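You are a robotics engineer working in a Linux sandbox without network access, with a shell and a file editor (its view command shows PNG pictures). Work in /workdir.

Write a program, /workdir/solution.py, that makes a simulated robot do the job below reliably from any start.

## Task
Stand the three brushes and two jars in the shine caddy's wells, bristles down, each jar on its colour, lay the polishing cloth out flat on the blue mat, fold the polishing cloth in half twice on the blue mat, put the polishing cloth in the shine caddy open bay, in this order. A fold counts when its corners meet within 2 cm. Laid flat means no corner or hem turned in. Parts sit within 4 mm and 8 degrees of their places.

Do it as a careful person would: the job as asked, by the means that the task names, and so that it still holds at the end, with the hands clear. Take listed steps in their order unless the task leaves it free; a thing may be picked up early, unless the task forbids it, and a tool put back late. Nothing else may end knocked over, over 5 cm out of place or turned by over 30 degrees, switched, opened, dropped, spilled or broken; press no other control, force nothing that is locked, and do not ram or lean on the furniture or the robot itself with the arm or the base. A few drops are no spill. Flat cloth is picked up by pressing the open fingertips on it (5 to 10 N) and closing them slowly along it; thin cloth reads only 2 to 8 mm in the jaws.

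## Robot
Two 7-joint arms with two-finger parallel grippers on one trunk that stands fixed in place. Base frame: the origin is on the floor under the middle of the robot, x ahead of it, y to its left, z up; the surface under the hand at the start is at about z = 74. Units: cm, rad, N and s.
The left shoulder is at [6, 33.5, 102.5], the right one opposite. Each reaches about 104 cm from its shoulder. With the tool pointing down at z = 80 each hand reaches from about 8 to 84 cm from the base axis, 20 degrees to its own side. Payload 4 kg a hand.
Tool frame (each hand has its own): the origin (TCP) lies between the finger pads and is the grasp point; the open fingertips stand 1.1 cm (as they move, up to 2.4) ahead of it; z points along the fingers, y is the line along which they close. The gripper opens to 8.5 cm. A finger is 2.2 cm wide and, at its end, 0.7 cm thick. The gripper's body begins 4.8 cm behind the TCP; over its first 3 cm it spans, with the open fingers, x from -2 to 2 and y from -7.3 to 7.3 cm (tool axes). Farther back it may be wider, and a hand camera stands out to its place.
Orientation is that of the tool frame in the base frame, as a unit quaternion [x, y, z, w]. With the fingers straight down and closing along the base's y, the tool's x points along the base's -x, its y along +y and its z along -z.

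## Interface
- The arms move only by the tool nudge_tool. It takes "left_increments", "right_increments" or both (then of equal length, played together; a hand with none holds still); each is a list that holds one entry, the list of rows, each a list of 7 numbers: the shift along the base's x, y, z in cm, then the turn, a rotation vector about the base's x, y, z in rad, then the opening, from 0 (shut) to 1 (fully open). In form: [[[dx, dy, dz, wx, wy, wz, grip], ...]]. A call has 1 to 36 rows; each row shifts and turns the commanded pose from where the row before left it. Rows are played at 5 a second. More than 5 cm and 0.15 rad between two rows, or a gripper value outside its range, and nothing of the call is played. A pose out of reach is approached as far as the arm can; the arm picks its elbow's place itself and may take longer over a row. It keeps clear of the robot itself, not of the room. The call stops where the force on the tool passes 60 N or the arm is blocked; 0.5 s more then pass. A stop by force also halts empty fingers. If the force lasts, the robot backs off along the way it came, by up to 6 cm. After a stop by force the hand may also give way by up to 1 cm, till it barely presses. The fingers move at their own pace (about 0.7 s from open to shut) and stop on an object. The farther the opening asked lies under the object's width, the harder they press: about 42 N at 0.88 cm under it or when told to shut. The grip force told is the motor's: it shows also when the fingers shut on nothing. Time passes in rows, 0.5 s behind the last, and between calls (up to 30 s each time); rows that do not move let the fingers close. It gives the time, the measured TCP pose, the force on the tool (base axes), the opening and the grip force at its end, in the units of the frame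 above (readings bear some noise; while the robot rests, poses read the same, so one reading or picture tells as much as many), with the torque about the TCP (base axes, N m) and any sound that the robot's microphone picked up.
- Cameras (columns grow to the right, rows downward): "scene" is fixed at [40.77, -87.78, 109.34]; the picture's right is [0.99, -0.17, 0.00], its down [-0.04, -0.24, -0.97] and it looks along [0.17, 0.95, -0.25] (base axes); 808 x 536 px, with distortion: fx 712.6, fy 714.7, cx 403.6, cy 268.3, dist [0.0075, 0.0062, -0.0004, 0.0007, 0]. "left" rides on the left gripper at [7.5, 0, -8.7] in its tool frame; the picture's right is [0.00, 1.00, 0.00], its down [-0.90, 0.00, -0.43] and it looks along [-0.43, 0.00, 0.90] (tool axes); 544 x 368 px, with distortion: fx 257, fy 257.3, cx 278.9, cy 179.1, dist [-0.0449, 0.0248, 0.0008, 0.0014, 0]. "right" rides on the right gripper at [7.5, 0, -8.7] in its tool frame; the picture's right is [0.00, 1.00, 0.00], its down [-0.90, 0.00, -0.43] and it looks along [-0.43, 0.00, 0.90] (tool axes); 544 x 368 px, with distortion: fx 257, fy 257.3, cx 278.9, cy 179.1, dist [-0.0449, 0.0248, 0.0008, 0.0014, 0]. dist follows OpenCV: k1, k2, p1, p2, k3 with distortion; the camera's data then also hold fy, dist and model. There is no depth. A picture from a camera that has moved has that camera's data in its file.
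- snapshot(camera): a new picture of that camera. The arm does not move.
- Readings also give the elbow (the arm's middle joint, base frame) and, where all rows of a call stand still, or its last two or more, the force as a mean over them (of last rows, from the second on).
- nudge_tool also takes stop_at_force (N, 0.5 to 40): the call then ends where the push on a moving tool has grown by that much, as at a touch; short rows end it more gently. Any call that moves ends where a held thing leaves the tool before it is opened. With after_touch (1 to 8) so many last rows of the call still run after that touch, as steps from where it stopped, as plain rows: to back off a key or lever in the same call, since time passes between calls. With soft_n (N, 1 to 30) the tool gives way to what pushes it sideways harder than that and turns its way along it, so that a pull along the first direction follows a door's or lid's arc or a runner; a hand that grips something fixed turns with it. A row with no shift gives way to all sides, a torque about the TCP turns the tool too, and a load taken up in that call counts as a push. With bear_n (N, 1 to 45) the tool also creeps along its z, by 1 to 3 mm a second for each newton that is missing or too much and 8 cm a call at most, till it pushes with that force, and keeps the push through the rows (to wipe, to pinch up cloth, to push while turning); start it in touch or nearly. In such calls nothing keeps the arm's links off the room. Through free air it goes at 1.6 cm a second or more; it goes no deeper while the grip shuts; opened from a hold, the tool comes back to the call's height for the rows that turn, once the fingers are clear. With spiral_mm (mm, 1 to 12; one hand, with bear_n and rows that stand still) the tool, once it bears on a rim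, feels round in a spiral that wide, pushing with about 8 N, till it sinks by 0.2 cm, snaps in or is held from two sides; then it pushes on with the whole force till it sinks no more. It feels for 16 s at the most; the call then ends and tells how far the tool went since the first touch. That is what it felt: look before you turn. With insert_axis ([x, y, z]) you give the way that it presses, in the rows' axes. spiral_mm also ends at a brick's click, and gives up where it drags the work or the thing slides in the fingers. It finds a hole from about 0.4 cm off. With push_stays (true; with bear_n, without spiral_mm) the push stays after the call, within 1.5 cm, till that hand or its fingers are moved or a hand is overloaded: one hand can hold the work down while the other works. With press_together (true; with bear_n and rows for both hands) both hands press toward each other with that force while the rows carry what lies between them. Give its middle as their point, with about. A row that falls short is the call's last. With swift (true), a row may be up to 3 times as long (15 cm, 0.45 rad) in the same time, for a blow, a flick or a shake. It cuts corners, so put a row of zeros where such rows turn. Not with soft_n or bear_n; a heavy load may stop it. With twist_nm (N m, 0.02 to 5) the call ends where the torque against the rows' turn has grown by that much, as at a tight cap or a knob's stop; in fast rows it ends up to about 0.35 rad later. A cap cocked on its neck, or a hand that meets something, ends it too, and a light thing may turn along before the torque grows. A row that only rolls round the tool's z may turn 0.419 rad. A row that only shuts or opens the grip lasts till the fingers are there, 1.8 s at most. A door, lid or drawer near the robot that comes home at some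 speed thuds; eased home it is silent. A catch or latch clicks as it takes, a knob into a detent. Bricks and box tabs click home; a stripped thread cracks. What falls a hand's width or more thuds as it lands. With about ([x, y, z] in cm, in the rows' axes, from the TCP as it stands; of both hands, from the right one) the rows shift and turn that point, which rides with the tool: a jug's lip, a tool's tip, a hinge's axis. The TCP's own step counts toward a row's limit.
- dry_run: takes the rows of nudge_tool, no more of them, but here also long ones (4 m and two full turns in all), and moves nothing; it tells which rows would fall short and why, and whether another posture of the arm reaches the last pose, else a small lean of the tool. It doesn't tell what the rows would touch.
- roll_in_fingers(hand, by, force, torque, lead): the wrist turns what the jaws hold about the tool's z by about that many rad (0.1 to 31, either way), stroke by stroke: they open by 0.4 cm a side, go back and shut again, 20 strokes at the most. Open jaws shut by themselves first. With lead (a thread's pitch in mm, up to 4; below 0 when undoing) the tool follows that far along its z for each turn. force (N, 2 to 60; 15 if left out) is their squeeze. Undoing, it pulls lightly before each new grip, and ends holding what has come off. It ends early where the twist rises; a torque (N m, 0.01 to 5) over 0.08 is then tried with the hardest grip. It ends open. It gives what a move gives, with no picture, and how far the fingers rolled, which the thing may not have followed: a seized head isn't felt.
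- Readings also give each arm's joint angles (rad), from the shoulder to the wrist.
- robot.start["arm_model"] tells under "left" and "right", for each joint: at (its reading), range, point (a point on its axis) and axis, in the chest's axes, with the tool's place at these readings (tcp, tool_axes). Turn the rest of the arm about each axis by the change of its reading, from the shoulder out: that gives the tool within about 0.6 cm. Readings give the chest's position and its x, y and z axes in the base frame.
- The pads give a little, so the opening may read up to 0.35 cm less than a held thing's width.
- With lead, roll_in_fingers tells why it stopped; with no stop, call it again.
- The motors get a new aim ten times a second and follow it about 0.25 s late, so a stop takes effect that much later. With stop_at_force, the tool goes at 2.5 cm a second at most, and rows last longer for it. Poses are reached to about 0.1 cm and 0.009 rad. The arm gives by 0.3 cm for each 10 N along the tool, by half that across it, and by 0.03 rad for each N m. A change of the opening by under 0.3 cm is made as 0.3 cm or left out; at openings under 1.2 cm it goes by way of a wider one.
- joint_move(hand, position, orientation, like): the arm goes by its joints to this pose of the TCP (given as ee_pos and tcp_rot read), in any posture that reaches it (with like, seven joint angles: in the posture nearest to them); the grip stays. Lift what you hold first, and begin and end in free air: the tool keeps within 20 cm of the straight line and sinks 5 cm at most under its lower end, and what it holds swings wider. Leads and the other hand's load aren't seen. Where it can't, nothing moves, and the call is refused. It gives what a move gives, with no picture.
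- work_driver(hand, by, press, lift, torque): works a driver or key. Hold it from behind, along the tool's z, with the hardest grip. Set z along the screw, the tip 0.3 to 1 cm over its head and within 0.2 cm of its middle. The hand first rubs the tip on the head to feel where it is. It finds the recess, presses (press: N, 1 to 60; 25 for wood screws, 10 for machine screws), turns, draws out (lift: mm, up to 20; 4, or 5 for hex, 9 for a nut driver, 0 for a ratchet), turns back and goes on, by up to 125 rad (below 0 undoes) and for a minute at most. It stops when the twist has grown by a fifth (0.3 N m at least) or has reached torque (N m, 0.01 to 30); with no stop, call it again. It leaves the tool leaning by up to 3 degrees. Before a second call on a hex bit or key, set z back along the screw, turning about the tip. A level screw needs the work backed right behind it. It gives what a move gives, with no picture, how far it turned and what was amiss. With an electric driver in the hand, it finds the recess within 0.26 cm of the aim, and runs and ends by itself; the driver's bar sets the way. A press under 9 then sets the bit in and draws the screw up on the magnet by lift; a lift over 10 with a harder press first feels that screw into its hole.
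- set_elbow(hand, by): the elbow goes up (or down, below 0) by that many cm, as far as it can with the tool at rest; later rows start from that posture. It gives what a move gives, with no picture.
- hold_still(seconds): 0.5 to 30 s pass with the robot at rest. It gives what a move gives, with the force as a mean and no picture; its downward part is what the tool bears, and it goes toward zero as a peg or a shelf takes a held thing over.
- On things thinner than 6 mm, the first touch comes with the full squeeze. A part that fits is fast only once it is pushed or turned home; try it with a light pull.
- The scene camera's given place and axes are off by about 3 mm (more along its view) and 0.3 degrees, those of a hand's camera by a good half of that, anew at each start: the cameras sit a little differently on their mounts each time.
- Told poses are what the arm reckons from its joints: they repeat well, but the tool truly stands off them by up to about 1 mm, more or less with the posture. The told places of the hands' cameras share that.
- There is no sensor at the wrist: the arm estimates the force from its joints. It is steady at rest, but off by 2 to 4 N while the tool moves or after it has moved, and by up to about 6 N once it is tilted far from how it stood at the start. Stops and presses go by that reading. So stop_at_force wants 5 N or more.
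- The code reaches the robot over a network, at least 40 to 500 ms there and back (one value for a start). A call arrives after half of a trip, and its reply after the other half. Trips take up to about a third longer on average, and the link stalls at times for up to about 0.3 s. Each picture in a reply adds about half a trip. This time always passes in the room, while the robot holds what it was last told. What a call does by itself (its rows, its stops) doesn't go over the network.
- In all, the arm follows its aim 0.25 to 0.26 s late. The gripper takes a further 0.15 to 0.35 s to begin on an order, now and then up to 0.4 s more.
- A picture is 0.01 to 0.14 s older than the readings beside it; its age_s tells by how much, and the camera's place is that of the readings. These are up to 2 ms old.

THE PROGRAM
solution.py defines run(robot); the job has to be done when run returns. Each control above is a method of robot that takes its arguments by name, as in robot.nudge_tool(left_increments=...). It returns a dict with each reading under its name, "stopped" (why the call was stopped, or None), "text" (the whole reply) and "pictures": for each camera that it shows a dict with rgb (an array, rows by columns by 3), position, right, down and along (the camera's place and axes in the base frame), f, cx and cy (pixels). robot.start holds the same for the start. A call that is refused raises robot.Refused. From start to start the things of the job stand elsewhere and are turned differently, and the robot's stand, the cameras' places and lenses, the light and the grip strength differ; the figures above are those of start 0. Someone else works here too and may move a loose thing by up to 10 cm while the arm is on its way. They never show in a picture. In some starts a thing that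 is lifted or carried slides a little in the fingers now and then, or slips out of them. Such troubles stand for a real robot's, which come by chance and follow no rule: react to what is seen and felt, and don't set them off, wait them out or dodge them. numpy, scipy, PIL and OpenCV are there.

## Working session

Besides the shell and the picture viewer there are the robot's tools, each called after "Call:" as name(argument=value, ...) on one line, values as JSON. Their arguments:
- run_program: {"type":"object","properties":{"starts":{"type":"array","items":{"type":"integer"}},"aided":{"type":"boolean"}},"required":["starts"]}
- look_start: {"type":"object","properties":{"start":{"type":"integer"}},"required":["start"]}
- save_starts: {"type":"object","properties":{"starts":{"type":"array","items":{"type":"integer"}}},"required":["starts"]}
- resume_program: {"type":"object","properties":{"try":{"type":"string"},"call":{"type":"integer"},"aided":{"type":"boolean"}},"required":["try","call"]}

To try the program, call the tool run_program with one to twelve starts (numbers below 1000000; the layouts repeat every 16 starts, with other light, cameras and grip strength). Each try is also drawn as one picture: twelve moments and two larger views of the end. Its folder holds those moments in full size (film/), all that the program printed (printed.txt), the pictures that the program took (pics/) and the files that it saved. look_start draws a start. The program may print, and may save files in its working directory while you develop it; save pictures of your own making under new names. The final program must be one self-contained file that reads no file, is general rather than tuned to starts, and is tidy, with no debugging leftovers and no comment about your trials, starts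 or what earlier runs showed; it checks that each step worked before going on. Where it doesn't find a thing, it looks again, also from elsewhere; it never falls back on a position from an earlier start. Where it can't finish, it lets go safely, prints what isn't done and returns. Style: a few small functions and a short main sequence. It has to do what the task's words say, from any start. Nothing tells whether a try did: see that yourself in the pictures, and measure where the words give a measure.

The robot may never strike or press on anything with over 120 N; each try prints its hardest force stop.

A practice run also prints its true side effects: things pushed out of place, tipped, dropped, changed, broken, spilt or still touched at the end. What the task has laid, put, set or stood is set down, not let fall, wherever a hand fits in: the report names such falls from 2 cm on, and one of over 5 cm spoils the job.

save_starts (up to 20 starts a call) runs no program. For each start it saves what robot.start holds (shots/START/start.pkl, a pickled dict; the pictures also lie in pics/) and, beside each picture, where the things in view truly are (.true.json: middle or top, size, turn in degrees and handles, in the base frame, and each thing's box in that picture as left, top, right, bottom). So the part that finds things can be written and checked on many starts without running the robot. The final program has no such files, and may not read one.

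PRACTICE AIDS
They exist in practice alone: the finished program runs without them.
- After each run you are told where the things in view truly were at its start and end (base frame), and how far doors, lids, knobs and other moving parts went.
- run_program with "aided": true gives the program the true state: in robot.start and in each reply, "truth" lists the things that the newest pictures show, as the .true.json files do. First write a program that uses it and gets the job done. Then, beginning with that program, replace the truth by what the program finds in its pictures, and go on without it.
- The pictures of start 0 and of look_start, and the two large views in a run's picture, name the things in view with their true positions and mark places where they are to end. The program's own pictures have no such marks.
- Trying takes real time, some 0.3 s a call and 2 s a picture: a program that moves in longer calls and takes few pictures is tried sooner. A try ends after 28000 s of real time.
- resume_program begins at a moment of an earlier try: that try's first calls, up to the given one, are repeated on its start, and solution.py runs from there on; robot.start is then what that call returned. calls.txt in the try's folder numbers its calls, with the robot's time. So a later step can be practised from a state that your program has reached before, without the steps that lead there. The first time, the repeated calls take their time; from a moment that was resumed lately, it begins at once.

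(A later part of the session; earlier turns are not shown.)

```bash
cd /workdir && cat src/cloth.py
```

```text
# ---------------------------------------------------------------- seeing the cloth

CLOTH_LONG, CLOTH_SHORT = 33.0, 25.7
ROUNDS = 7
RING = np.array([heading(a) for a in range(0, 360, 4)])


class Mat:
    """The blue mat: the middle of its free part and the y of its left edge."""

    def __init__(self, middle, left):
        self.middle, self.left = np.array(middle, float), left

    def above(self, ahead, aside, height):
        return at(self.middle + [ahead, aside], MAT + height)


class Cloth:
    """The cloth as one picture from above shows it."""

    def __init__(self, picture, mat, z=MAT + 0.15):
        self.plan = Plan(picture, z, mat.middle - [24, 42], (mat.middle[0] + 26, mat.left + 2))
        self.mask = green(self.plan.rgb)
        found = self.plan.outlines(self.mask, 8)
        if not found:
            raise Failed("the cloth is not in sight")
        self.outline, self.rims = found[0], np.vstack(found)

    def around(self, tips, radius):
        """Which points of a ring around each tip lie on the cloth."""
        return self.plan.lookup(self.mask, np.asarray(tips)[..., None, :] + radius * RING)

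    def inward(self, tip):
        return unit(RING[self.around(tip, 3.0)].sum(0))

    def tip_along(self, way, near=None):
        """The farthest point along a direction, of the whole outline or of its part near a spot."""
        part = self.outline if near is None else self.rims[np.linalg.norm(self.rims - near, axis=1) < 4]
        if not len(part):
            raise Failed("the cloth's corner is not where it was")
        return part[np.argmax(part @ way)]

    def corner(self, ahead, aside):
        return self.tip_along(np.array([ahead, aside], float))

    def creases(self):
        """A map of how much the shading changes near each spot of the cloth."""
        shade = np.log(cv2.GaussianBlur(self.plan.rgb[..., 1].astype(np.float32) + 10, (0, 0), 1.5))
        inner = cv2.erode(self.mask.astype(np.uint8), disc(5)).astype(np.float32)
        change = np.hypot(*np.gradient(shade, self.plan.cell)) * inner
        return cv2.GaussianBlur(change, (0, 0), 12) / (cv2.GaussianBlur(inner, (0, 0), 12) + 1e-3)

    def distance(self, spots):
        return np.linalg.norm(np.asarray(spots)[:, None] - self.outline, axis=2).min(1)

    def across(self, ends):
        """The direction from the line between two tips into the cloth."""
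        way = heading(bearing(ends["left"] - ends["right"]) + 90)
        return way * np.sign(way @ (self.outline.mean(0) - ends["left"]))

    def doubt(self, ends, length):
        """How unlike a bare hem of that length the outline between two tips is: a true one seldom scores over 3."""
        tips = np.array([ends["left"], ends["right"]])
        spots = np.linspace(*tips, 14)
        blunt = sum(np.abs(self.around(tips, radius).mean(1) - 0.26).sum() for radius in (1.5, 3, 4.5))
        creased = self.plan.lookup(self.creases(), spots[1:-1] + 1.5 * self.across(ends)).mean()
        return 0.5 * abs(np.linalg.norm(tips[0] - tips[1]) - length) + 0.5 * self.distance(spots).max() + 3 * blunt + 8 * creased

    def frame(self):
        """Where straight lines along the four sides meet: far left, near left, near right and far right."""
        box = cv2.boxPoints(cv2.minAreaRect(self.outline.astype(np.float32)))
        box = sorted(box, key=lambda corner: bearing(corner - box.mean(0)) % 360)
        lines = []
        for start, end in zip(np.roll(box, 1, 0), box):
            along, aside = ((self.outline - (start + end) / 2) @ axes_of([0, 0, 0, bearing(end - start)]).T).T
            side = self.outline[(np.abs(along) < 0.38 * np.linalg.norm(end - start)) & (np.abs(aside) < 3.5)]
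            dx, dy, x, y = cv2.fitLine((side if len(side) > 9 else np.array([start, end])).astype(np.float32), cv2.DIST_L1, 0, 0.01, 0.01)[:, 0]
            lines.append(np.cross([x, y, 1], [x + dx, y + dy, 1]))
        meetings = np.cross(lines, np.roll(lines, -1, 0))
        return meetings[:, :2] / meetings[:, 2:]


def park(hand, mat):
    """Beside the mat, looking across it."""
    return [50, mat.middle[1] + 30 * SIDE[hand], 102], aim(-30 * SIDE[hand], 30), OPEN


def survey(arms, hand, spot, height=36):
    """A picture from above the spot with the fingers out of the way."""
    yaw = np.clip(bearing(spot - shoulder(hand)[:2]), -20, 20)
    reach(arms, {hand: (at(spot - 0.36 * height * heading(yaw), MAT + height), aim(yaw, 30), OPEN)})
    return arms.look(hand)


def find_mat(arms):
    for spot in ([70, 8], [66, 16], [66, -2]):
        plan = Plan(survey(arms, "left", np.array(spot, float)), MAT, (42, -35), (100, 50), 0.2)
        for outline in plan.outlines(blue(plan.rgb), 300):
            size = np.ptp(outline, axis=0)
            print("mat", outline.min(0), outline.max(0))
            if 33 < size[0] < 41 and 26 < size[1] < 41:
                side = outline[np.abs(outline[:, 1] - outline[:, 1].max()) < 3]
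                right = max(outline[np.abs(outline[:, 0] - x) < 1][:, 1].min() for x in side[:, 0].min() + np.array([3, 8]))
                return Mat([(side[:, 0].min() + side[:, 0].max()) / 2, (side[:, 1].max() + right) / 2], side[:, 1].max())
    raise Failed("the blue mat was not found")


def look_at_cloth(arms, mat):
    for hand in HANDS:
        arms.untwist(hand, *park(hand, mat)[:2])
    reach(arms, {"right": park("right", mat)})
    return Cloth(survey(arms, "left", mat.middle), mat)


# ---------------------------------------------------------------- handling the cloth

def reach(arms, *legs, **options):
    """A move that is finished with raised elbows if the arms fall short, and that must not lose the cloth."""
    if not arms.move(*legs, **options) and arms.fell_short():
        arms.raise_elbows()
        if not arms.move(legs[-1], **options) and arms.fell_short():
            raise Failed("the hands cannot get there")
    if any(arms.gap[hand] == 0 and not holds_cloth(arms, hand) for hand in HANDS):
        raise Failed("the cloth slipped out of the fingers")


def holds_cloth(arms, hand, least=0.05):
    return arms.gap[hand] == 0 and arms.width(hand) > least


def fingertips(arms, hand):
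    return arms.tcp(hand) + tip_ahead(0) * arms.turn[hand].apply(UP)


def tips_at(point, turn):
    """The pose that puts the shut fingertips at the point."""
    return point - tip_ahead(0) * turn.apply(UP), turn


def tcp_over(spot, turn, gap):
    """TCP at which the lowest part of the fingertips meets the mat at the spot."""
    across, along = turn.apply([1, 0, 0]), turn.apply(UP)
    place = at(spot, MAT) - tip_ahead(gap) * along + 1.1 * np.clip(across[2] / 0.4, -1, 1) * across
    place[2] = MAT - tip_ahead(gap) * along[2] + 1.1 * abs(across[2])
    return place


def touch(arms, hand, spot, turn, gap, height=1.2):
    """Lowers the open fingertips on to the spot from this height."""
    place = tcp_over(spot, turn, gap)
    reach(arms, {hand: (place + height * UP, turn, gap)})
    reach(arms, {hand: (place - 0.8 * UP,)}, step=0.3, stop_at_force=5)
    print("   touch", round(arms.tcp(hand)[2] - place[2], 2))


def pinch(arms, hand, spot, turn, gap=3.2, press=0.2, height=1.2, least=0.05):
    """Presses the open fingertips on the cloth and closes them along it; True if they hold enough of it."""
    touch(arms, hand, spot, turn, gap, height)
    arms.move({hand: (arms.place[hand] - press * UP,)}, {hand: (None, None, 0)}, rest=1)
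    arms.move({hand: (arms.place[hand] + (0.5 + press) * UP,)})
    print("## w", hand[0], arms.width(hand))
    if not holds_cloth(arms, hand, least):
        arms.move({hand: (None, None, gap)}, {hand: (arms.place[hand] + 2 * UP,)})
    return holds_cloth(arms, hand)


def let_go(arms, hands, gap=4.5):
    """Opens the fingers and draws them back, up and outwards."""
    arms.move({hand: (None, None, gap) for hand in hands}, rest=1)
    back = {hand: arms.place[hand] - 4 * arms.turn[hand].apply(UP) + UP for hand in hands}
    reach(arms, {hand: (back[hand],) for hand in hands}, {hand: (back[hand] + [-3, 5 * SIDE[hand], 10],) for hand in hands})


def pinch_turn(hand, spot, inward):
    """A turn of the tool that reaches the spot and closes about across the inward direction."""
    options = []
    for yaw in SIDE[hand] * np.arange(-90, 30, 5):
        lean = least_lean(hand, [at(spot + 4 * unit(spot - shoulder(hand)[:2]), MAT + 8)], yaw, 18)
        if lean is not None:
            options.append((lean + 0.7 * abs(wrap(yaw - bearing(inward), 180)) + 0.1 * SIDE[hand] * yaw, yaw, lean))
    if not options:
        raise Failed("the cloth lies out of reach")
    return aim(*min(options)[1:])


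def take(arms, hand, mat, tip, inward, turn, grips):
    """Looks at a tip of the cloth from close by and tries the grips, each an offset from it and an opening."""
    for least, (offset, gap) in zip((0.145, 0.145, 0.05), grips):
        reach(arms, {hand: (tcp_over(tip + offset, turn, gap) + 3 * UP - 7 * turn.apply(UP), turn, gap)})
        tip = Cloth(arms.look(hand), mat).tip_along(-inward, tip)
        print("   tip", tip.round(1), inward.round(2), angles(turn).round())
        if pinch(arms, hand, tip + offset, turn, gap, 0.15, 3.5, least):
            return
    raise Failed("the cloth could not be pinched")


def take_tips(arms, mat, cloth, tips):
    """Pinches a tip of the cloth with each hand, from its two sides."""
    for hand in HANDS:
        inward = cloth.inward(tips[hand])
        take(arms, hand, mat, tips[hand], inward, pinch_turn(hand, tips[hand], inward),
             [(1.2 * inward, 3.0), (1.7 * inward, 3.6), (2.2 * inward, 4.2)])
        if hand == "left" and np.linalg.norm(tips["left"] - tips["right"]) < 20:
            aside = fingertips(arms, hand) + at(3 * unit(tips["left"] - tips["right"]), 3)
            reach(arms, {hand: tips_at(aside, aim(-60, 50))})


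def take_hem_end(arms, hand, mat, cloth, ends):
    """Pinches across a hem at one of its ends, so that the cloth leaves the fingers flat."""
    along, across = unit(ends[OTHER[hand]] - ends[hand]), cloth.across(ends)
    turn, inset = (aim(bearing(along), 25), 0.9) if along[0] > -0.7 else (aim(bearing(-along), 40), 2.0)
    grips = [(inset * along + 0.3 * across, 3.0), ((inset + 0.3) * along + 0.9 * across, 3.4), ((inset + 0.7) * along + 2 * across, 4.0)]
    take(arms, hand, mat, ends[hand], unit(along + across), turn, grips)


def pair(centre, span, left, right, line=90):
    """Both hands with the given turns, their fingertips this far apart along a line through the centre."""
    half = at(span / 2 * heading(line), 0)
    return {"left": tips_at(centre + half, left), "right": tips_at(centre - half, right)}


def facing(centre, span, tilt):
    """The hands side by side with their pads in one plane, which is tilted away from the robot."""
    return pair(centre, span, aim(-90, 25, tilt), aim(90, 25, -tilt))


def in_line(centre, span, tilt):
    """The left hand beyond the right one, which is tilted to the left to make room for it."""
    return pair(centre, span, aim(0, 42), aim(0, 25, tilt), 0)


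def held_span(arms):
    return np.linalg.norm(fingertips(arms, "left") - fingertips(arms, "right"))


def stretch(arms, pose, full):
    """Lifts the cloth to a pose, given as a function of the span, and draws it out; the span that is just slack."""
    span = np.clip(held_span(arms), 12, full)
    reach(arms, {hand: (arms.place[hand] + 6 * UP,) for hand in HANDS}, pose(span), step=3)
    if span < full - 0.3:
        reach(arms, pose(full), step=0.4, stop_at_force=5)
    return held_span(arms) - (1.0 if arms.reading["stopped"] else 0)


def set_down(arms, mat):
    """Lays whatever the hands still hold on the mat and opens them."""
    holders = [hand for hand in HANDS if holds_cloth(arms, hand)][:1]
    others = [hand for hand in HANDS if hand not in holders]
    arms.move({hand: (None, None, 4.5) for hand in others}, rest=1)
    arms.move({hand: (at(arms.place[hand][:2] + [-3, 6 * SIDE[hand]], max(arms.place[hand][2], MAT + 20)),) for hand in others})
    for hand in holders:
        if arms.place[hand][2] > MAT + 9:
            arms.move({hand: (mat.above(-19, 0, 36), aim(-30 * SIDE[hand], 35))}, {hand: (mat.above(4, 0, 12),)}, {hand: (mat.above(4, 0, 4),)}, step=2)
        arms.move({hand: (None, None, 4.5)}, rest=1)
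        arms.move({hand: (at(arms.place[hand], MAT + 20),)})


# ---------------------------------------------------------------- laying the cloth out

def lay_sideways(arms, mat, span):
    """Lets the cloth hang from the long edge held and draws it over the mat from left to right."""
    ahead, left = span / 2 - 14.5, mat.left - mat.middle[1]
    reach(arms, in_line(mat.above(ahead, left - 3, 29), span, 40), step=3)
    reach(arms, in_line(mat.above(ahead, left, 27), span, 40), ease=True, rest=3)
    mark(arms, f"hanging {span:.1f}")
    reach(arms, in_line(mat.above(ahead, left, 23.5), span, 40), in_line(mat.above(ahead, left - 4, 22), span, 35),
          in_line(mat.above(ahead, -7.5, 3.5), span, 25), in_line(mat.above(ahead, -10.5, 1.2), span, 20), step=1.5)
    let_go(arms, HANDS, 2.6)


def lay_away(arms, mat, span):
    """Lets the cloth hang from the short edge held and draws it over the mat, away from the robot."""
    reach(arms, facing(mat.above(-21, 0, 35), span, 0), ease=True, rest=3, step=3)
    mark(arms, f"hanging {span:.1f}")
    reach(arms, facing(mat.above(-21, 0, 31), span, 0), facing(mat.above(-17, 0, 29.5), span, 0),
          facing(mat.above(10, 0, 4), span, 28), facing(mat.above(13.5, 0, 1.3), span, 28), step=1.5)
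    let_go(arms, HANDS, 3)


def lay_towards(arms, mat, span):
    """Lets the cloth hang from the short edge held and draws it over the mat, towards the robot."""
    reach(arms, facing(mat.above(18.5, 0, 35), span, 52), ease=True, rest=3, step=3)
    mark(arms, f"hanging {span:.1f}")
    reach(arms, facing(mat.above(18.5, 0, 31), span, 51), facing(mat.above(14.5, 0, 29.5), span, 46),
          facing(mat.above(0, 0, 15.5), span, 28), facing(mat.above(-12, 0, 3.5), span, 10),
          facing(mat.above(-15.6, 0, 1.0), span, 10), step=1.5)
    let_go(arms, HANDS, 3)


def open_up(arms, mat, cloth, tips):
    """Lifts the cloth by two tips and lays it out in the way that suits the length of cloth between them."""
    take_tips(arms, mat, cloth, tips)
    span = stretch(arms, lambda span: pair(mat.above(-5, 0, 35), span, aim(-50, 35), aim(50, 35)), 33)
    mark(arms, f"edge {span:.1f}")
    if 22.5 < span < 31:
        reach(arms, pair(mat.above(-2, 6, 32), span, aim(-25, 38), aim(25, 30, 20), 45), step=3)
        lay_sideways(arms, mat, span)
    else:
        lay_away(arms, mat, min(span, 26))


def lay_by_near_hem(arms, mat, cloth, ends, lay):
    for hand in HANDS:
        take_hem_end(arms, hand, mat, cloth, ends)
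    mark(arms, f"took near {held_span(arms):.1f}")
    lay(arms, mat, stretch(arms, lambda span: facing(mat.above(-5, 0, 36), span, 20), CLOTH_SHORT - 4.7))


def lay_by_side_hem(arms, mat, cloth, ends):
    reach(arms, {"left": park("left", mat)})
    take_hem_end(arms, "right", mat, cloth, ends)
    reach(arms, {"right": tips_at(fingertips(arms, "right") + [0, 0, 3.5], aim(0, 25, 40))})
    take_hem_end(arms, "left", mat, cloth, ends)
    mark(arms, f"took side {held_span(arms):.1f}")
    lay_sideways(arms, mat, stretch(arms, lambda span: in_line(mat.above(0, 6, 28), span, 40), CLOTH_LONG - 4.2))


def lies_flat(cloth, mat):
    """Whether the outline is that of the whole cloth, with straight sides and all corners, lengthwise on the mat."""
    frame = cloth.frame()
    sides = np.linalg.norm(frame - np.roll(frame, -1, 0), axis=1)
    dents = cloth.distance(np.vstack(np.linspace(frame, np.roll(frame, -1, 0), 12)[2:-2]))
    beyond = np.abs(frame - mat.middle) - [18.5, mat.left - mat.middle[1]]
    print("## flat?", frame.mean(0).round(1), sides.round(1), cloth.distance(frame).round(1), dents.max().round(1), beyond.max().round(1), round(area(cloth.outline)))
    return (np.all(sides > np.array([CLOTH_LONG, CLOTH_SHORT] * 2) - [1.6, 1.1] * 2) and cloth.distance(frame).max() < 2.0
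            and dents.max() < 1.0 and beyond.max() < 1.0 and area(cloth.outline) > 0.93 * CLOTH_LONG * CLOTH_SHORT)


def best_hem(cloth, done):
    """The hem to lift the cloth by next and its ends; "tips" if none lies bare."""
    ends = {"near": {"left": cloth.corner(-1, 1), "right": cloth.corner(-1, -1)},
            "left": {"left": cloth.corner(1, 1), "right": cloth.corner(-1, 1)},
            "right": {"left": cloth.corner(1, -1), "right": cloth.corner(-1, -1)}}
    doubts = {name: cloth.doubt(tips, CLOTH_SHORT - 0.4 if name == "near" else CLOTH_LONG - 0.5) for name, tips in ends.items()}
    print("## doubts", *np.round(list(doubts.values()), 1))
    stale = {"near": 1.5 * (done[-3:] == ["towards", "away", "towards"]) - 1.0,
             "left": 1.5 * ("side" in done[-2:]), "right": 0.3 + 1.5 * ("side" in done[-2:])}
    bare = [name for name in ends if doubts[name] < 4 and abs(wrap(bearing(ends[name]["left"] - ends[name]["right"]) - 90 * (name == "near"))) < 35]
    name = min(bare, key=lambda name: doubts[name] + stale[name], default="tips")
    return name, ends.get(name, ends["near"])


def spread(arms, mat):
    """Lifts and lays out the cloth until it lies flat with its long sides pointing away from the robot."""
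    done = []
    for _ in range(ROUNDS):
        try:
            cloth = look_at_cloth(arms, mat)
            mark(arms, "look")
            if lies_flat(cloth, mat):
                print("## STEP flat")
                return cloth
            hem, ends = best_hem(cloth, done)
            done.append({"tips": "tips", "near": "away" if done[-1:] == ["towards"] else "towards"}.get(hem, "side"))
            print(f"## STEP {done[-1]} {hem}")
            arms.raise_elbows()
            if hem == "tips":
                open_up(arms, mat, cloth, ends)
            elif hem == "near":
                lay_by_near_hem(arms, mat, cloth, ends, lay_towards if done[-1] == "towards" else lay_away)
            else:
                lay_by_side_hem(arms, mat, cloth, ends)
        except Failed as trouble:
            print("## trouble", trouble)
            set_down(arms, mat)
    cloth = look_at_cloth(arms, mat); mark(arms, "look"); lies_flat(cloth, mat)
    raise Failed("the cloth could not be laid flat")
```

```bash
cd /workdir && cat src/fold.py && cat src/vision.py && cat dev/dbg.py && cat dev/u2.py && cat dev/e24.py
```

```text
# ---------------------------------------------------------------- folding the cloth and putting it away

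def show_box(cloth, what):
    frame = cloth.frame()
    sides = np.linalg.norm(frame - np.roll(frame, -1, 0), axis=1)
    print("## box", what, frame.mean(0).round(1), sides.round(1), cloth.distance(frame).round(1), np.round(sorted(cv2.minAreaRect(cloth.outline.astype(np.float32))[1]), 1), round(area(cloth.outline)))


def fold_across(arms, mat, cloth):
    """Lifts the flat cloth by the middles of its long edges and lays it down doubled, the crease on the far side."""
    far_left, near_left, near_right, far_right = cloth.frame()
    spots = {"left": (far_left + near_left) / 2, "right": (far_right + near_right) / 2}
    across = unit(spots["left"] - spots["right"])
    spots = {hand: spots[hand] - 1.5 * SIDE[hand] * across - [0.2, 0] for hand in HANDS}
    turns = {hand: aim(bearing(-SIDE[hand] * across), 25) for hand in HANDS}
    reach(arms, {hand: (tcp_over(spots[hand], turns[hand], 3.2) + 8 * UP, turns[hand], 3.2) for hand in HANDS})
    arms.raise_elbows()
    for hand in HANDS:
        if not any(pinch(arms, hand, spots[hand], turns[hand], 3.2, press, least=0.145) for press in (0.25, 0.4)):
            raise Failed("the cloth's edge could not be pinched")
    span = held_span(arms)

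    def at_mat(ahead, height, tilt):
        return facing(mat.above(ahead, 0, height), span, tilt)

    reach(arms, at_mat(-5, 18, 0), step=2)
    reach(arms, at_mat(-18.3, 18, -10), ease=True, rest=5, step=1.5)
    meet(arms, "hang1")
    reach(arms, at_mat(-17.3, 15.3, -10), at_mat(-9.3, 8, -15), at_mat(-2.8, 3.2, -5), at_mat(-0.5, 1.8, -2), step=1.5)
    let_go(arms, HANDS, 2.5)


def end_turns(tilt):
    """The left hand at the near end of a line on the cloth, the right hand at its far end."""
    return {"left": aim(0, 47, tilt), "right": aim(0, 25, tilt)}


def near_hem(arms, mat, spot, floor=0.0):
    """The point of the cloth's near outline beside the spot, seen from close by."""
    turn = end_turns(0)["left"]
    reach(arms, {"left": (tcp_over(spot, turn, 6) + [-4, 0, 4], turn, 7)})
    rim = Cloth(arms.look("left"), mat).rims
    rim = rim[(np.abs(rim[:, 1] - spot[1]) < 1.2) & (np.abs(rim[:, 0] - spot[0]) < 3)]
    if not len(rim):
        raise Failed("the cloth's hem is not where it was")
    return np.array([np.median(rim[:, 0]), spot[1]])


def bare_lower_layer(arms, hem):
    """Pushes the upper layer back from the hem, so that a pinch there catches the lower one as well."""
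    touch(arms, "left", hem + [1.6, 0], end_turns(0)["left"], 3.2)
    place = arms.place["left"]
    reach(arms, {"left": (place + [2, 0, 0],)}, step=0.4, rest=1)
    reach(arms, {"left": (place + [2, 0, 2],)})


def take_line(arms, mat, near, far, gap):
    """Pinches the doubled cloth at its near hems and its far crease; the pose of both hands by y, height and tilt."""
    turns = end_turns(0)
    if not pinch(arms, "left", near, turns["left"], gap, 0.2):
        raise Failed("the hems could not be pinched")
    over = tcp_over(far, turns["right"], gap)
    reach(arms, {"right": (over + [0, -12, 12], turns["right"], gap)}, {"right": (over + 5 * UP,)})
    if not any(pinch(arms, "right", far, turns["right"], gap, press) for press in (0.25, 0.4)):
        raise Failed("the crease could not be pinched")
    held = {hand: fingertips(arms, hand) for hand in HANDS}
    return lambda y, height, tilt, ahead=0: {hand: tips_at(at([held[hand][0] + ahead, y], held[hand][2] + height - 0.6), end_turns(tilt)[hand]) for hand in HANDS}


def let_go_of_line(arms):
    arms.move({hand: (None, None, 2) for hand in HANDS}, rest=1)
    reach(arms, {hand: (arms.place[hand] + [0, -1, 4],) for hand in HANDS},
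          {"left": (arms.place["left"] + [-4, 6, 10],), "right": (arms.place["right"] + [0, -12, 14],)})


def fold_along(arms, mat, cloth):
    """Lifts the doubled cloth by its middle line and lays it down in four, the new crease on the right."""
    far_left, near_left, near_right, far_right = cloth.frame()
    hem = near_hem(arms, mat, (near_left + near_right) / 2 + [0, 0.3])
    arms.raise_elbows()
    bare_lower_layer(arms, hem)
    hem = near_hem(arms, mat, hem)
    pose = take_line(arms, mat, hem + [0.3, 0], (far_left + far_right) / 2 + [-1.6, 0.3], 3.2)
    y = mat.middle[1]
    reach(arms, pose(y, 14, 15), step=2)
    reach(arms, pose(y + 8, 14, 18), ease=True, rest=5, step=1.5)
    meet(arms, "hang2")
    reach(arms, pose(y + 7, 11.5, 20), pose(y + 3, 9.8, 20), pose(y - 2.5, 5, 22), pose(y - 6.5, 2.3, 22), pose(y - 8.5, 1.3, 22), step=1.5)
    let_go_of_line(arms)


def put_away(arms, mat, cloth, caddy):
    """Lifts the folded cloth by its second crease and draws it into the bay, corners first."""
    far_left, near_left, near_right, far_right = cloth.frame()
    hem = near_hem(arms, mat, near_right + [0, 2.0])
    arms.raise_elbows()
    pose = take_line(arms, mat, hem + [0.3, 0], far_right + [-1.6, 2.0], 2.8)
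    y = hem[1]
    reach(arms, pose(y + 5, 7, 0), pose(y + 8, 15.5, 0), step=2)
    y = mat.middle[1] - 6
    reach(arms, pose(y + 12, 15.5, 0), ease=True, rest=4, step=1.5)
    meet(arms, "hang3")
    reach(arms, pose(y + 11, 12, 0), pose(y + 5, 6, 0), pose(y + 1, 2.5, 0), pose(y - 0.5, 1.6, 0), step=1.5)
    let_go_of_line(arms)

# ---------------------------------------------------------------- pictures

def project(picture, points):
    """Pixel coordinates of points given in the base frame."""
    ray = np.asarray(points, float) - picture["position"]
    depth = np.maximum(ray @ picture["along"], 1e-3)
    x = np.clip(ray @ picture["right"] / depth, -2, 2)
    y = np.clip(ray @ picture["down"] / depth, -2, 2)
    k1, k2, p1, p2, k3 = picture["dist"]
    r2 = x * x + y * y
    gain = 1 + r2 * (k1 + r2 * (k2 + r2 * k3))
    u = x * gain + 2 * p1 * x * y + p2 * (r2 + 2 * x * x)
    v = y * gain + 2 * p2 * x * y + p1 * (r2 + 2 * y * y)
    return np.stack([picture["f"] * u + picture["cx"], picture["fy"] * v + picture["cy"]], -1)


def rays(picture, pixels):
    """Unit directions in the base frame of the lines of sight through the pixels."""
    lens = np.array([[picture["f"], 0, picture["cx"]], [0, picture["fy"], picture["cy"]], [0, 0, 1]])
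    flat = cv2.undistortPoints(np.asarray(pixels, float).reshape(-1, 1, 2), lens, np.asarray(picture["dist"], float))
    sight = flat[:, 0] @ np.array([picture["right"], picture["down"]]) + picture["along"]
    return sight / np.linalg.norm(sight, axis=1, keepdims=True)


def sample(picture, points):
    """Colours that the picture shows at a 2-D array of points; black outside it."""
    pixels = project(picture, points).astype(np.float32)
    return cv2.remap(picture["rgb"], pixels[..., 0], pixels[..., 1], cv2.INTER_LINEAR)


class Plan:
    """A picture redrawn as a map of the level plane at height z."""

    def __init__(self, picture, z, low, high, cell=0.1):
        self.low, self.cell = np.array(low, float), cell
        x, y = np.meshgrid(np.arange(low[0], high[0], cell), np.arange(low[1], high[1], cell))
        self.xy = np.dstack([x, y])
        self.rgb = sample(picture, np.dstack([x, y, np.full_like(x, z)]))

    def lookup(self, layer, spots):
        """The values of a layer of this map at spots given in cm."""
        cells = np.clip(np.round((spots - self.low) / self.cell).astype(int), 0, np.array(layer.shape[1::-1]) - 1)
        return layer[cells[..., 1], cells[..., 0]]

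    def outlines(self, mask, least_area):
        """Outlines of the mask's patches in cm, the largest first."""
        mask = cv2.morphologyEx(mask.astype(np.uint8), cv2.MORPH_OPEN, np.ones((3, 3), np.uint8))
        found = cv2.findContours(mask, cv2.RETR_EXTERNAL, cv2.CHAIN_APPROX_NONE)[0]
        found = [c[:, 0] * self.cell + self.low for c in found]
        return sorted((c for c in found if area(c) > least_area), key=area, reverse=True)


def area(outline):
    return cv2.contourArea(outline.astype(np.float32))


def disc(radius):
    return cv2.getStructuringElement(cv2.MORPH_ELLIPSE, (2 * radius + 1, 2 * radius + 1))


def channels(rgb):
    return cv2.split(cv2.GaussianBlur(rgb, (0, 0), 1.0).astype(np.float32) + 4)


def green(rgb):
    r, g, b = channels(rgb)
    return (g > 1.17 * r) & (g > 1.04 * b) & (g > 25)


def blue(rgb):
    r, g, b = channels(rgb)
    return (b > 1.45 * r) & (b > 1.2 * g) & (b > 40)


# ---- debugging
import time, pickle
_log = open('log.txt', 'w')
def print(*a):
    _log.write(' '.join(map(str, a)) + '\n'); _log.flush()
np.set_printoptions(precision=2, suppress=True, legacy='1.25')
class Spy:
    def __init__(s, robot):
        s.r = robot; s.n = 0; s.Refused = robot.Refused; s.start = robot.start; s.truth = robot.start.get('truth', []); s.t0 = time.time()
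        if 'left_ee_pos' not in s.start: s.start = robot.hold_still(seconds=0.5)
    def __getattr__(s, name):
        def call(**kw):
            L = getattr(s.r, name)(**kw); s.n += 1
            s.truth = L.get('truth', [])
            if name == 'snapshot':
                print(f"[{s.n}] snap {kw['camera']}")
            elif 'time_s' in L:
                hs = [h for h in ('left', 'right') if h + '_increments' in kw]
                print(f"[{s.n}] t={L['time_s']}/{time.time()-s.t0:.0f}{' STOP' if L['stopped'] else ''}", *[f"{h[0]} p={L[h+'_ee_pos']} a={angles(Rotation.from_quat(L[h+'_tcp_rot'])).round().astype(int).tolist()} f={L[h+'_ft_force']} gap={L[h+'_finger_gap']} e={np.round(L[h+'_elbow']).astype(int).tolist()} q={np.round(L[h+'_joint angles'],1).tolist()}" for h in hs])
                extra = [l[:120] for l in L['text'].split('\n') if not l.startswith(('time_s', 'left_', 'right_', 'chest', 'left joints', 'right joints')) and 'as much as was asked' not in l and 'stops so far' not in l]
                if extra: print('   !!', extra)
            return L
        return call
def truth(arms, name):
    return [t for t in arms.robot.truth if t['name'] == name]
def mark(arms, text, snap=True):
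    if snap and 'truth' in arms.robot.r.start: arms.look('scene')
    t = truth(arms, 'polishing cloth')
    if not t: return print('##', text)
    c = np.array(t[0]['own_corners'])
    tips = {h: arms.tcp(h) + 1.6 * arms.turn[h].apply(UP) for h in HANDS if arms.gap[h] == 0}
    near = {h[0]: (int(np.argmin(np.linalg.norm(c - p, axis=1))), round(float(np.min(np.linalg.norm(c - p, axis=1))), 1)) for h, p in tips.items()}
    print('##', text, near, c.tolist(), 'open', t[0]['lies_open'], 'top', t[0]['top_z'], 'edges', np.linalg.norm(c - np.roll(c, -1, 0), axis=1).round(1))
def resume(robot):
    arms = Arms(Spy(robot))
    for h in HANDS: arms.gap[h] = 0 if arms.width(h) < 1 else min(OPEN, arms.width(h))
    return arms
def meet(arms, text, snap=True):
    if 'truth' not in arms.robot.r.start: return
    if snap: arms.look('scene')
    t = truth(arms, 'polishing cloth')
    if not t: return print('## meet', text, 'unseen')
    c = np.array(t[0]['own_corners'])
    print('## meet', text, *[f'{i}{j}={np.linalg.norm(c[i] - c[j]):.1f}' for i in range(4) for j in range(i) if np.linalg.norm(c[i] - c[j]) < 8], c.tolist(), 'open', t[0]['lies_open'])
def true_pose(arms, pose, caddy=0):
    names = ('shine caddy',) if caddy else ('black cream jar', 'brown cream jar', 'dauber brush', 'shine brush')
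    ts = [t for t in arms.robot.truth if t['name'] in names]
    if not ts: return ''
    t = min(ts, key=lambda t: np.linalg.norm(pose[:2] - t['centre'][:2]))
    return f"err {pose[:3] - [*t['centre'][:2], t['foot_top_z'][0]]} yaw {wrap(pose[3] - t['yaw'], 90):.1f} tilt {t['tilt']}"
def folds(arms, mat, cloth):
    fold_across(arms, mat, cloth)
    cloth = look_at_cloth(arms, mat); mark(arms, 'look'); print('## STEP f1'); meet(arms, 'fold1', False); show_box(cloth, 1)
    fold_along(arms, mat, cloth)
    cloth = look_at_cloth(arms, mat); mark(arms, 'look'); print('## STEP f2'); meet(arms, 'fold2', False); show_box(cloth, 2)
    put_away(arms, mat, cloth, None)
    cloth = look_at_cloth(arms, mat); mark(arms, 'look'); print('## STEP f3'); meet(arms, 'moved', False); show_box(cloth, 3)
def run(robot):
    arms = Arms(Spy(robot))
    arms.turn_cameras_up()
    arms.move({'right': ([50, -38, 102], aim(30, 30))})
    try:
        mat = find_mat(arms)
        print('## mat', mat.middle, mat.left)
        folds(arms, mat, spread(arms, mat))
    except Failed as trouble:
        print('## FAILED', trouble)
def pat(arms, hand, spots, way, turn, slide):
    legs = []
    for s in spots:
        p = tcp_over(s, turn, 0)
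        legs += [{hand: (p + at(-slide * way, 2.2), turn, 0)}, {hand: (p + at(-slide * way * 0.6, 1.0),)}, {hand: (p + 0.0 * UP,)}, {hand: (p + 0.0 * UP,)}, {hand: (p + 2.5 * UP,)}]
    arms.move({hand: (tcp_over(spots[0], turn, 0) + 6 * UP, turn, 0)})
    arms.move(*legs, step=0.8)
    arms.move({hand: (arms.place[hand] + 8 * UP, None, 4)})
def see(arms, mat, name):
    cloth = look_at_cloth(arms, mat); mark(arms, 'look'); print('## STEP', name); lies_flat(cloth, mat)
    return cloth
def run(robot):
    arms = resume(robot)
    mat = Mat([70.9, 2.7], 20.6)
    print('## mat', mat.middle, mat.left)
    cloth = see(arms, mat, 'start')
    fl, nl, nr, fr = cloth.frame()
    mid = (fl + nl + nr + fr) / 4
    way = unit(nl - mid)
    pat(arms, 'left', [nl - d * way for d in (3.5, 2.0, 0.7)], way, aim(0, 5), 1.0)
    reach(arms, {'left': park('left', mat)})
    way = unit(fr - mid)
    pat(arms, 'right', [fr - d * way for d in (3.5, 2.0, 0.7)], way, aim(10, 25), 0.0)
    cloth = see(arms, mat, 'corners')
    fl, nl, nr, fr = cloth.frame()
    reach(arms, {'left': park('left', mat)})
    way = unit(nl - fl)
    pat(arms, 'right', [nr + s * (nl - nr) - 0.5 * way for s in (0.05, 0.25, 0.45, 0.65)], way, aim(0, 5), 2.0)
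    cloth = see(arms, mat, 'ridge')
```

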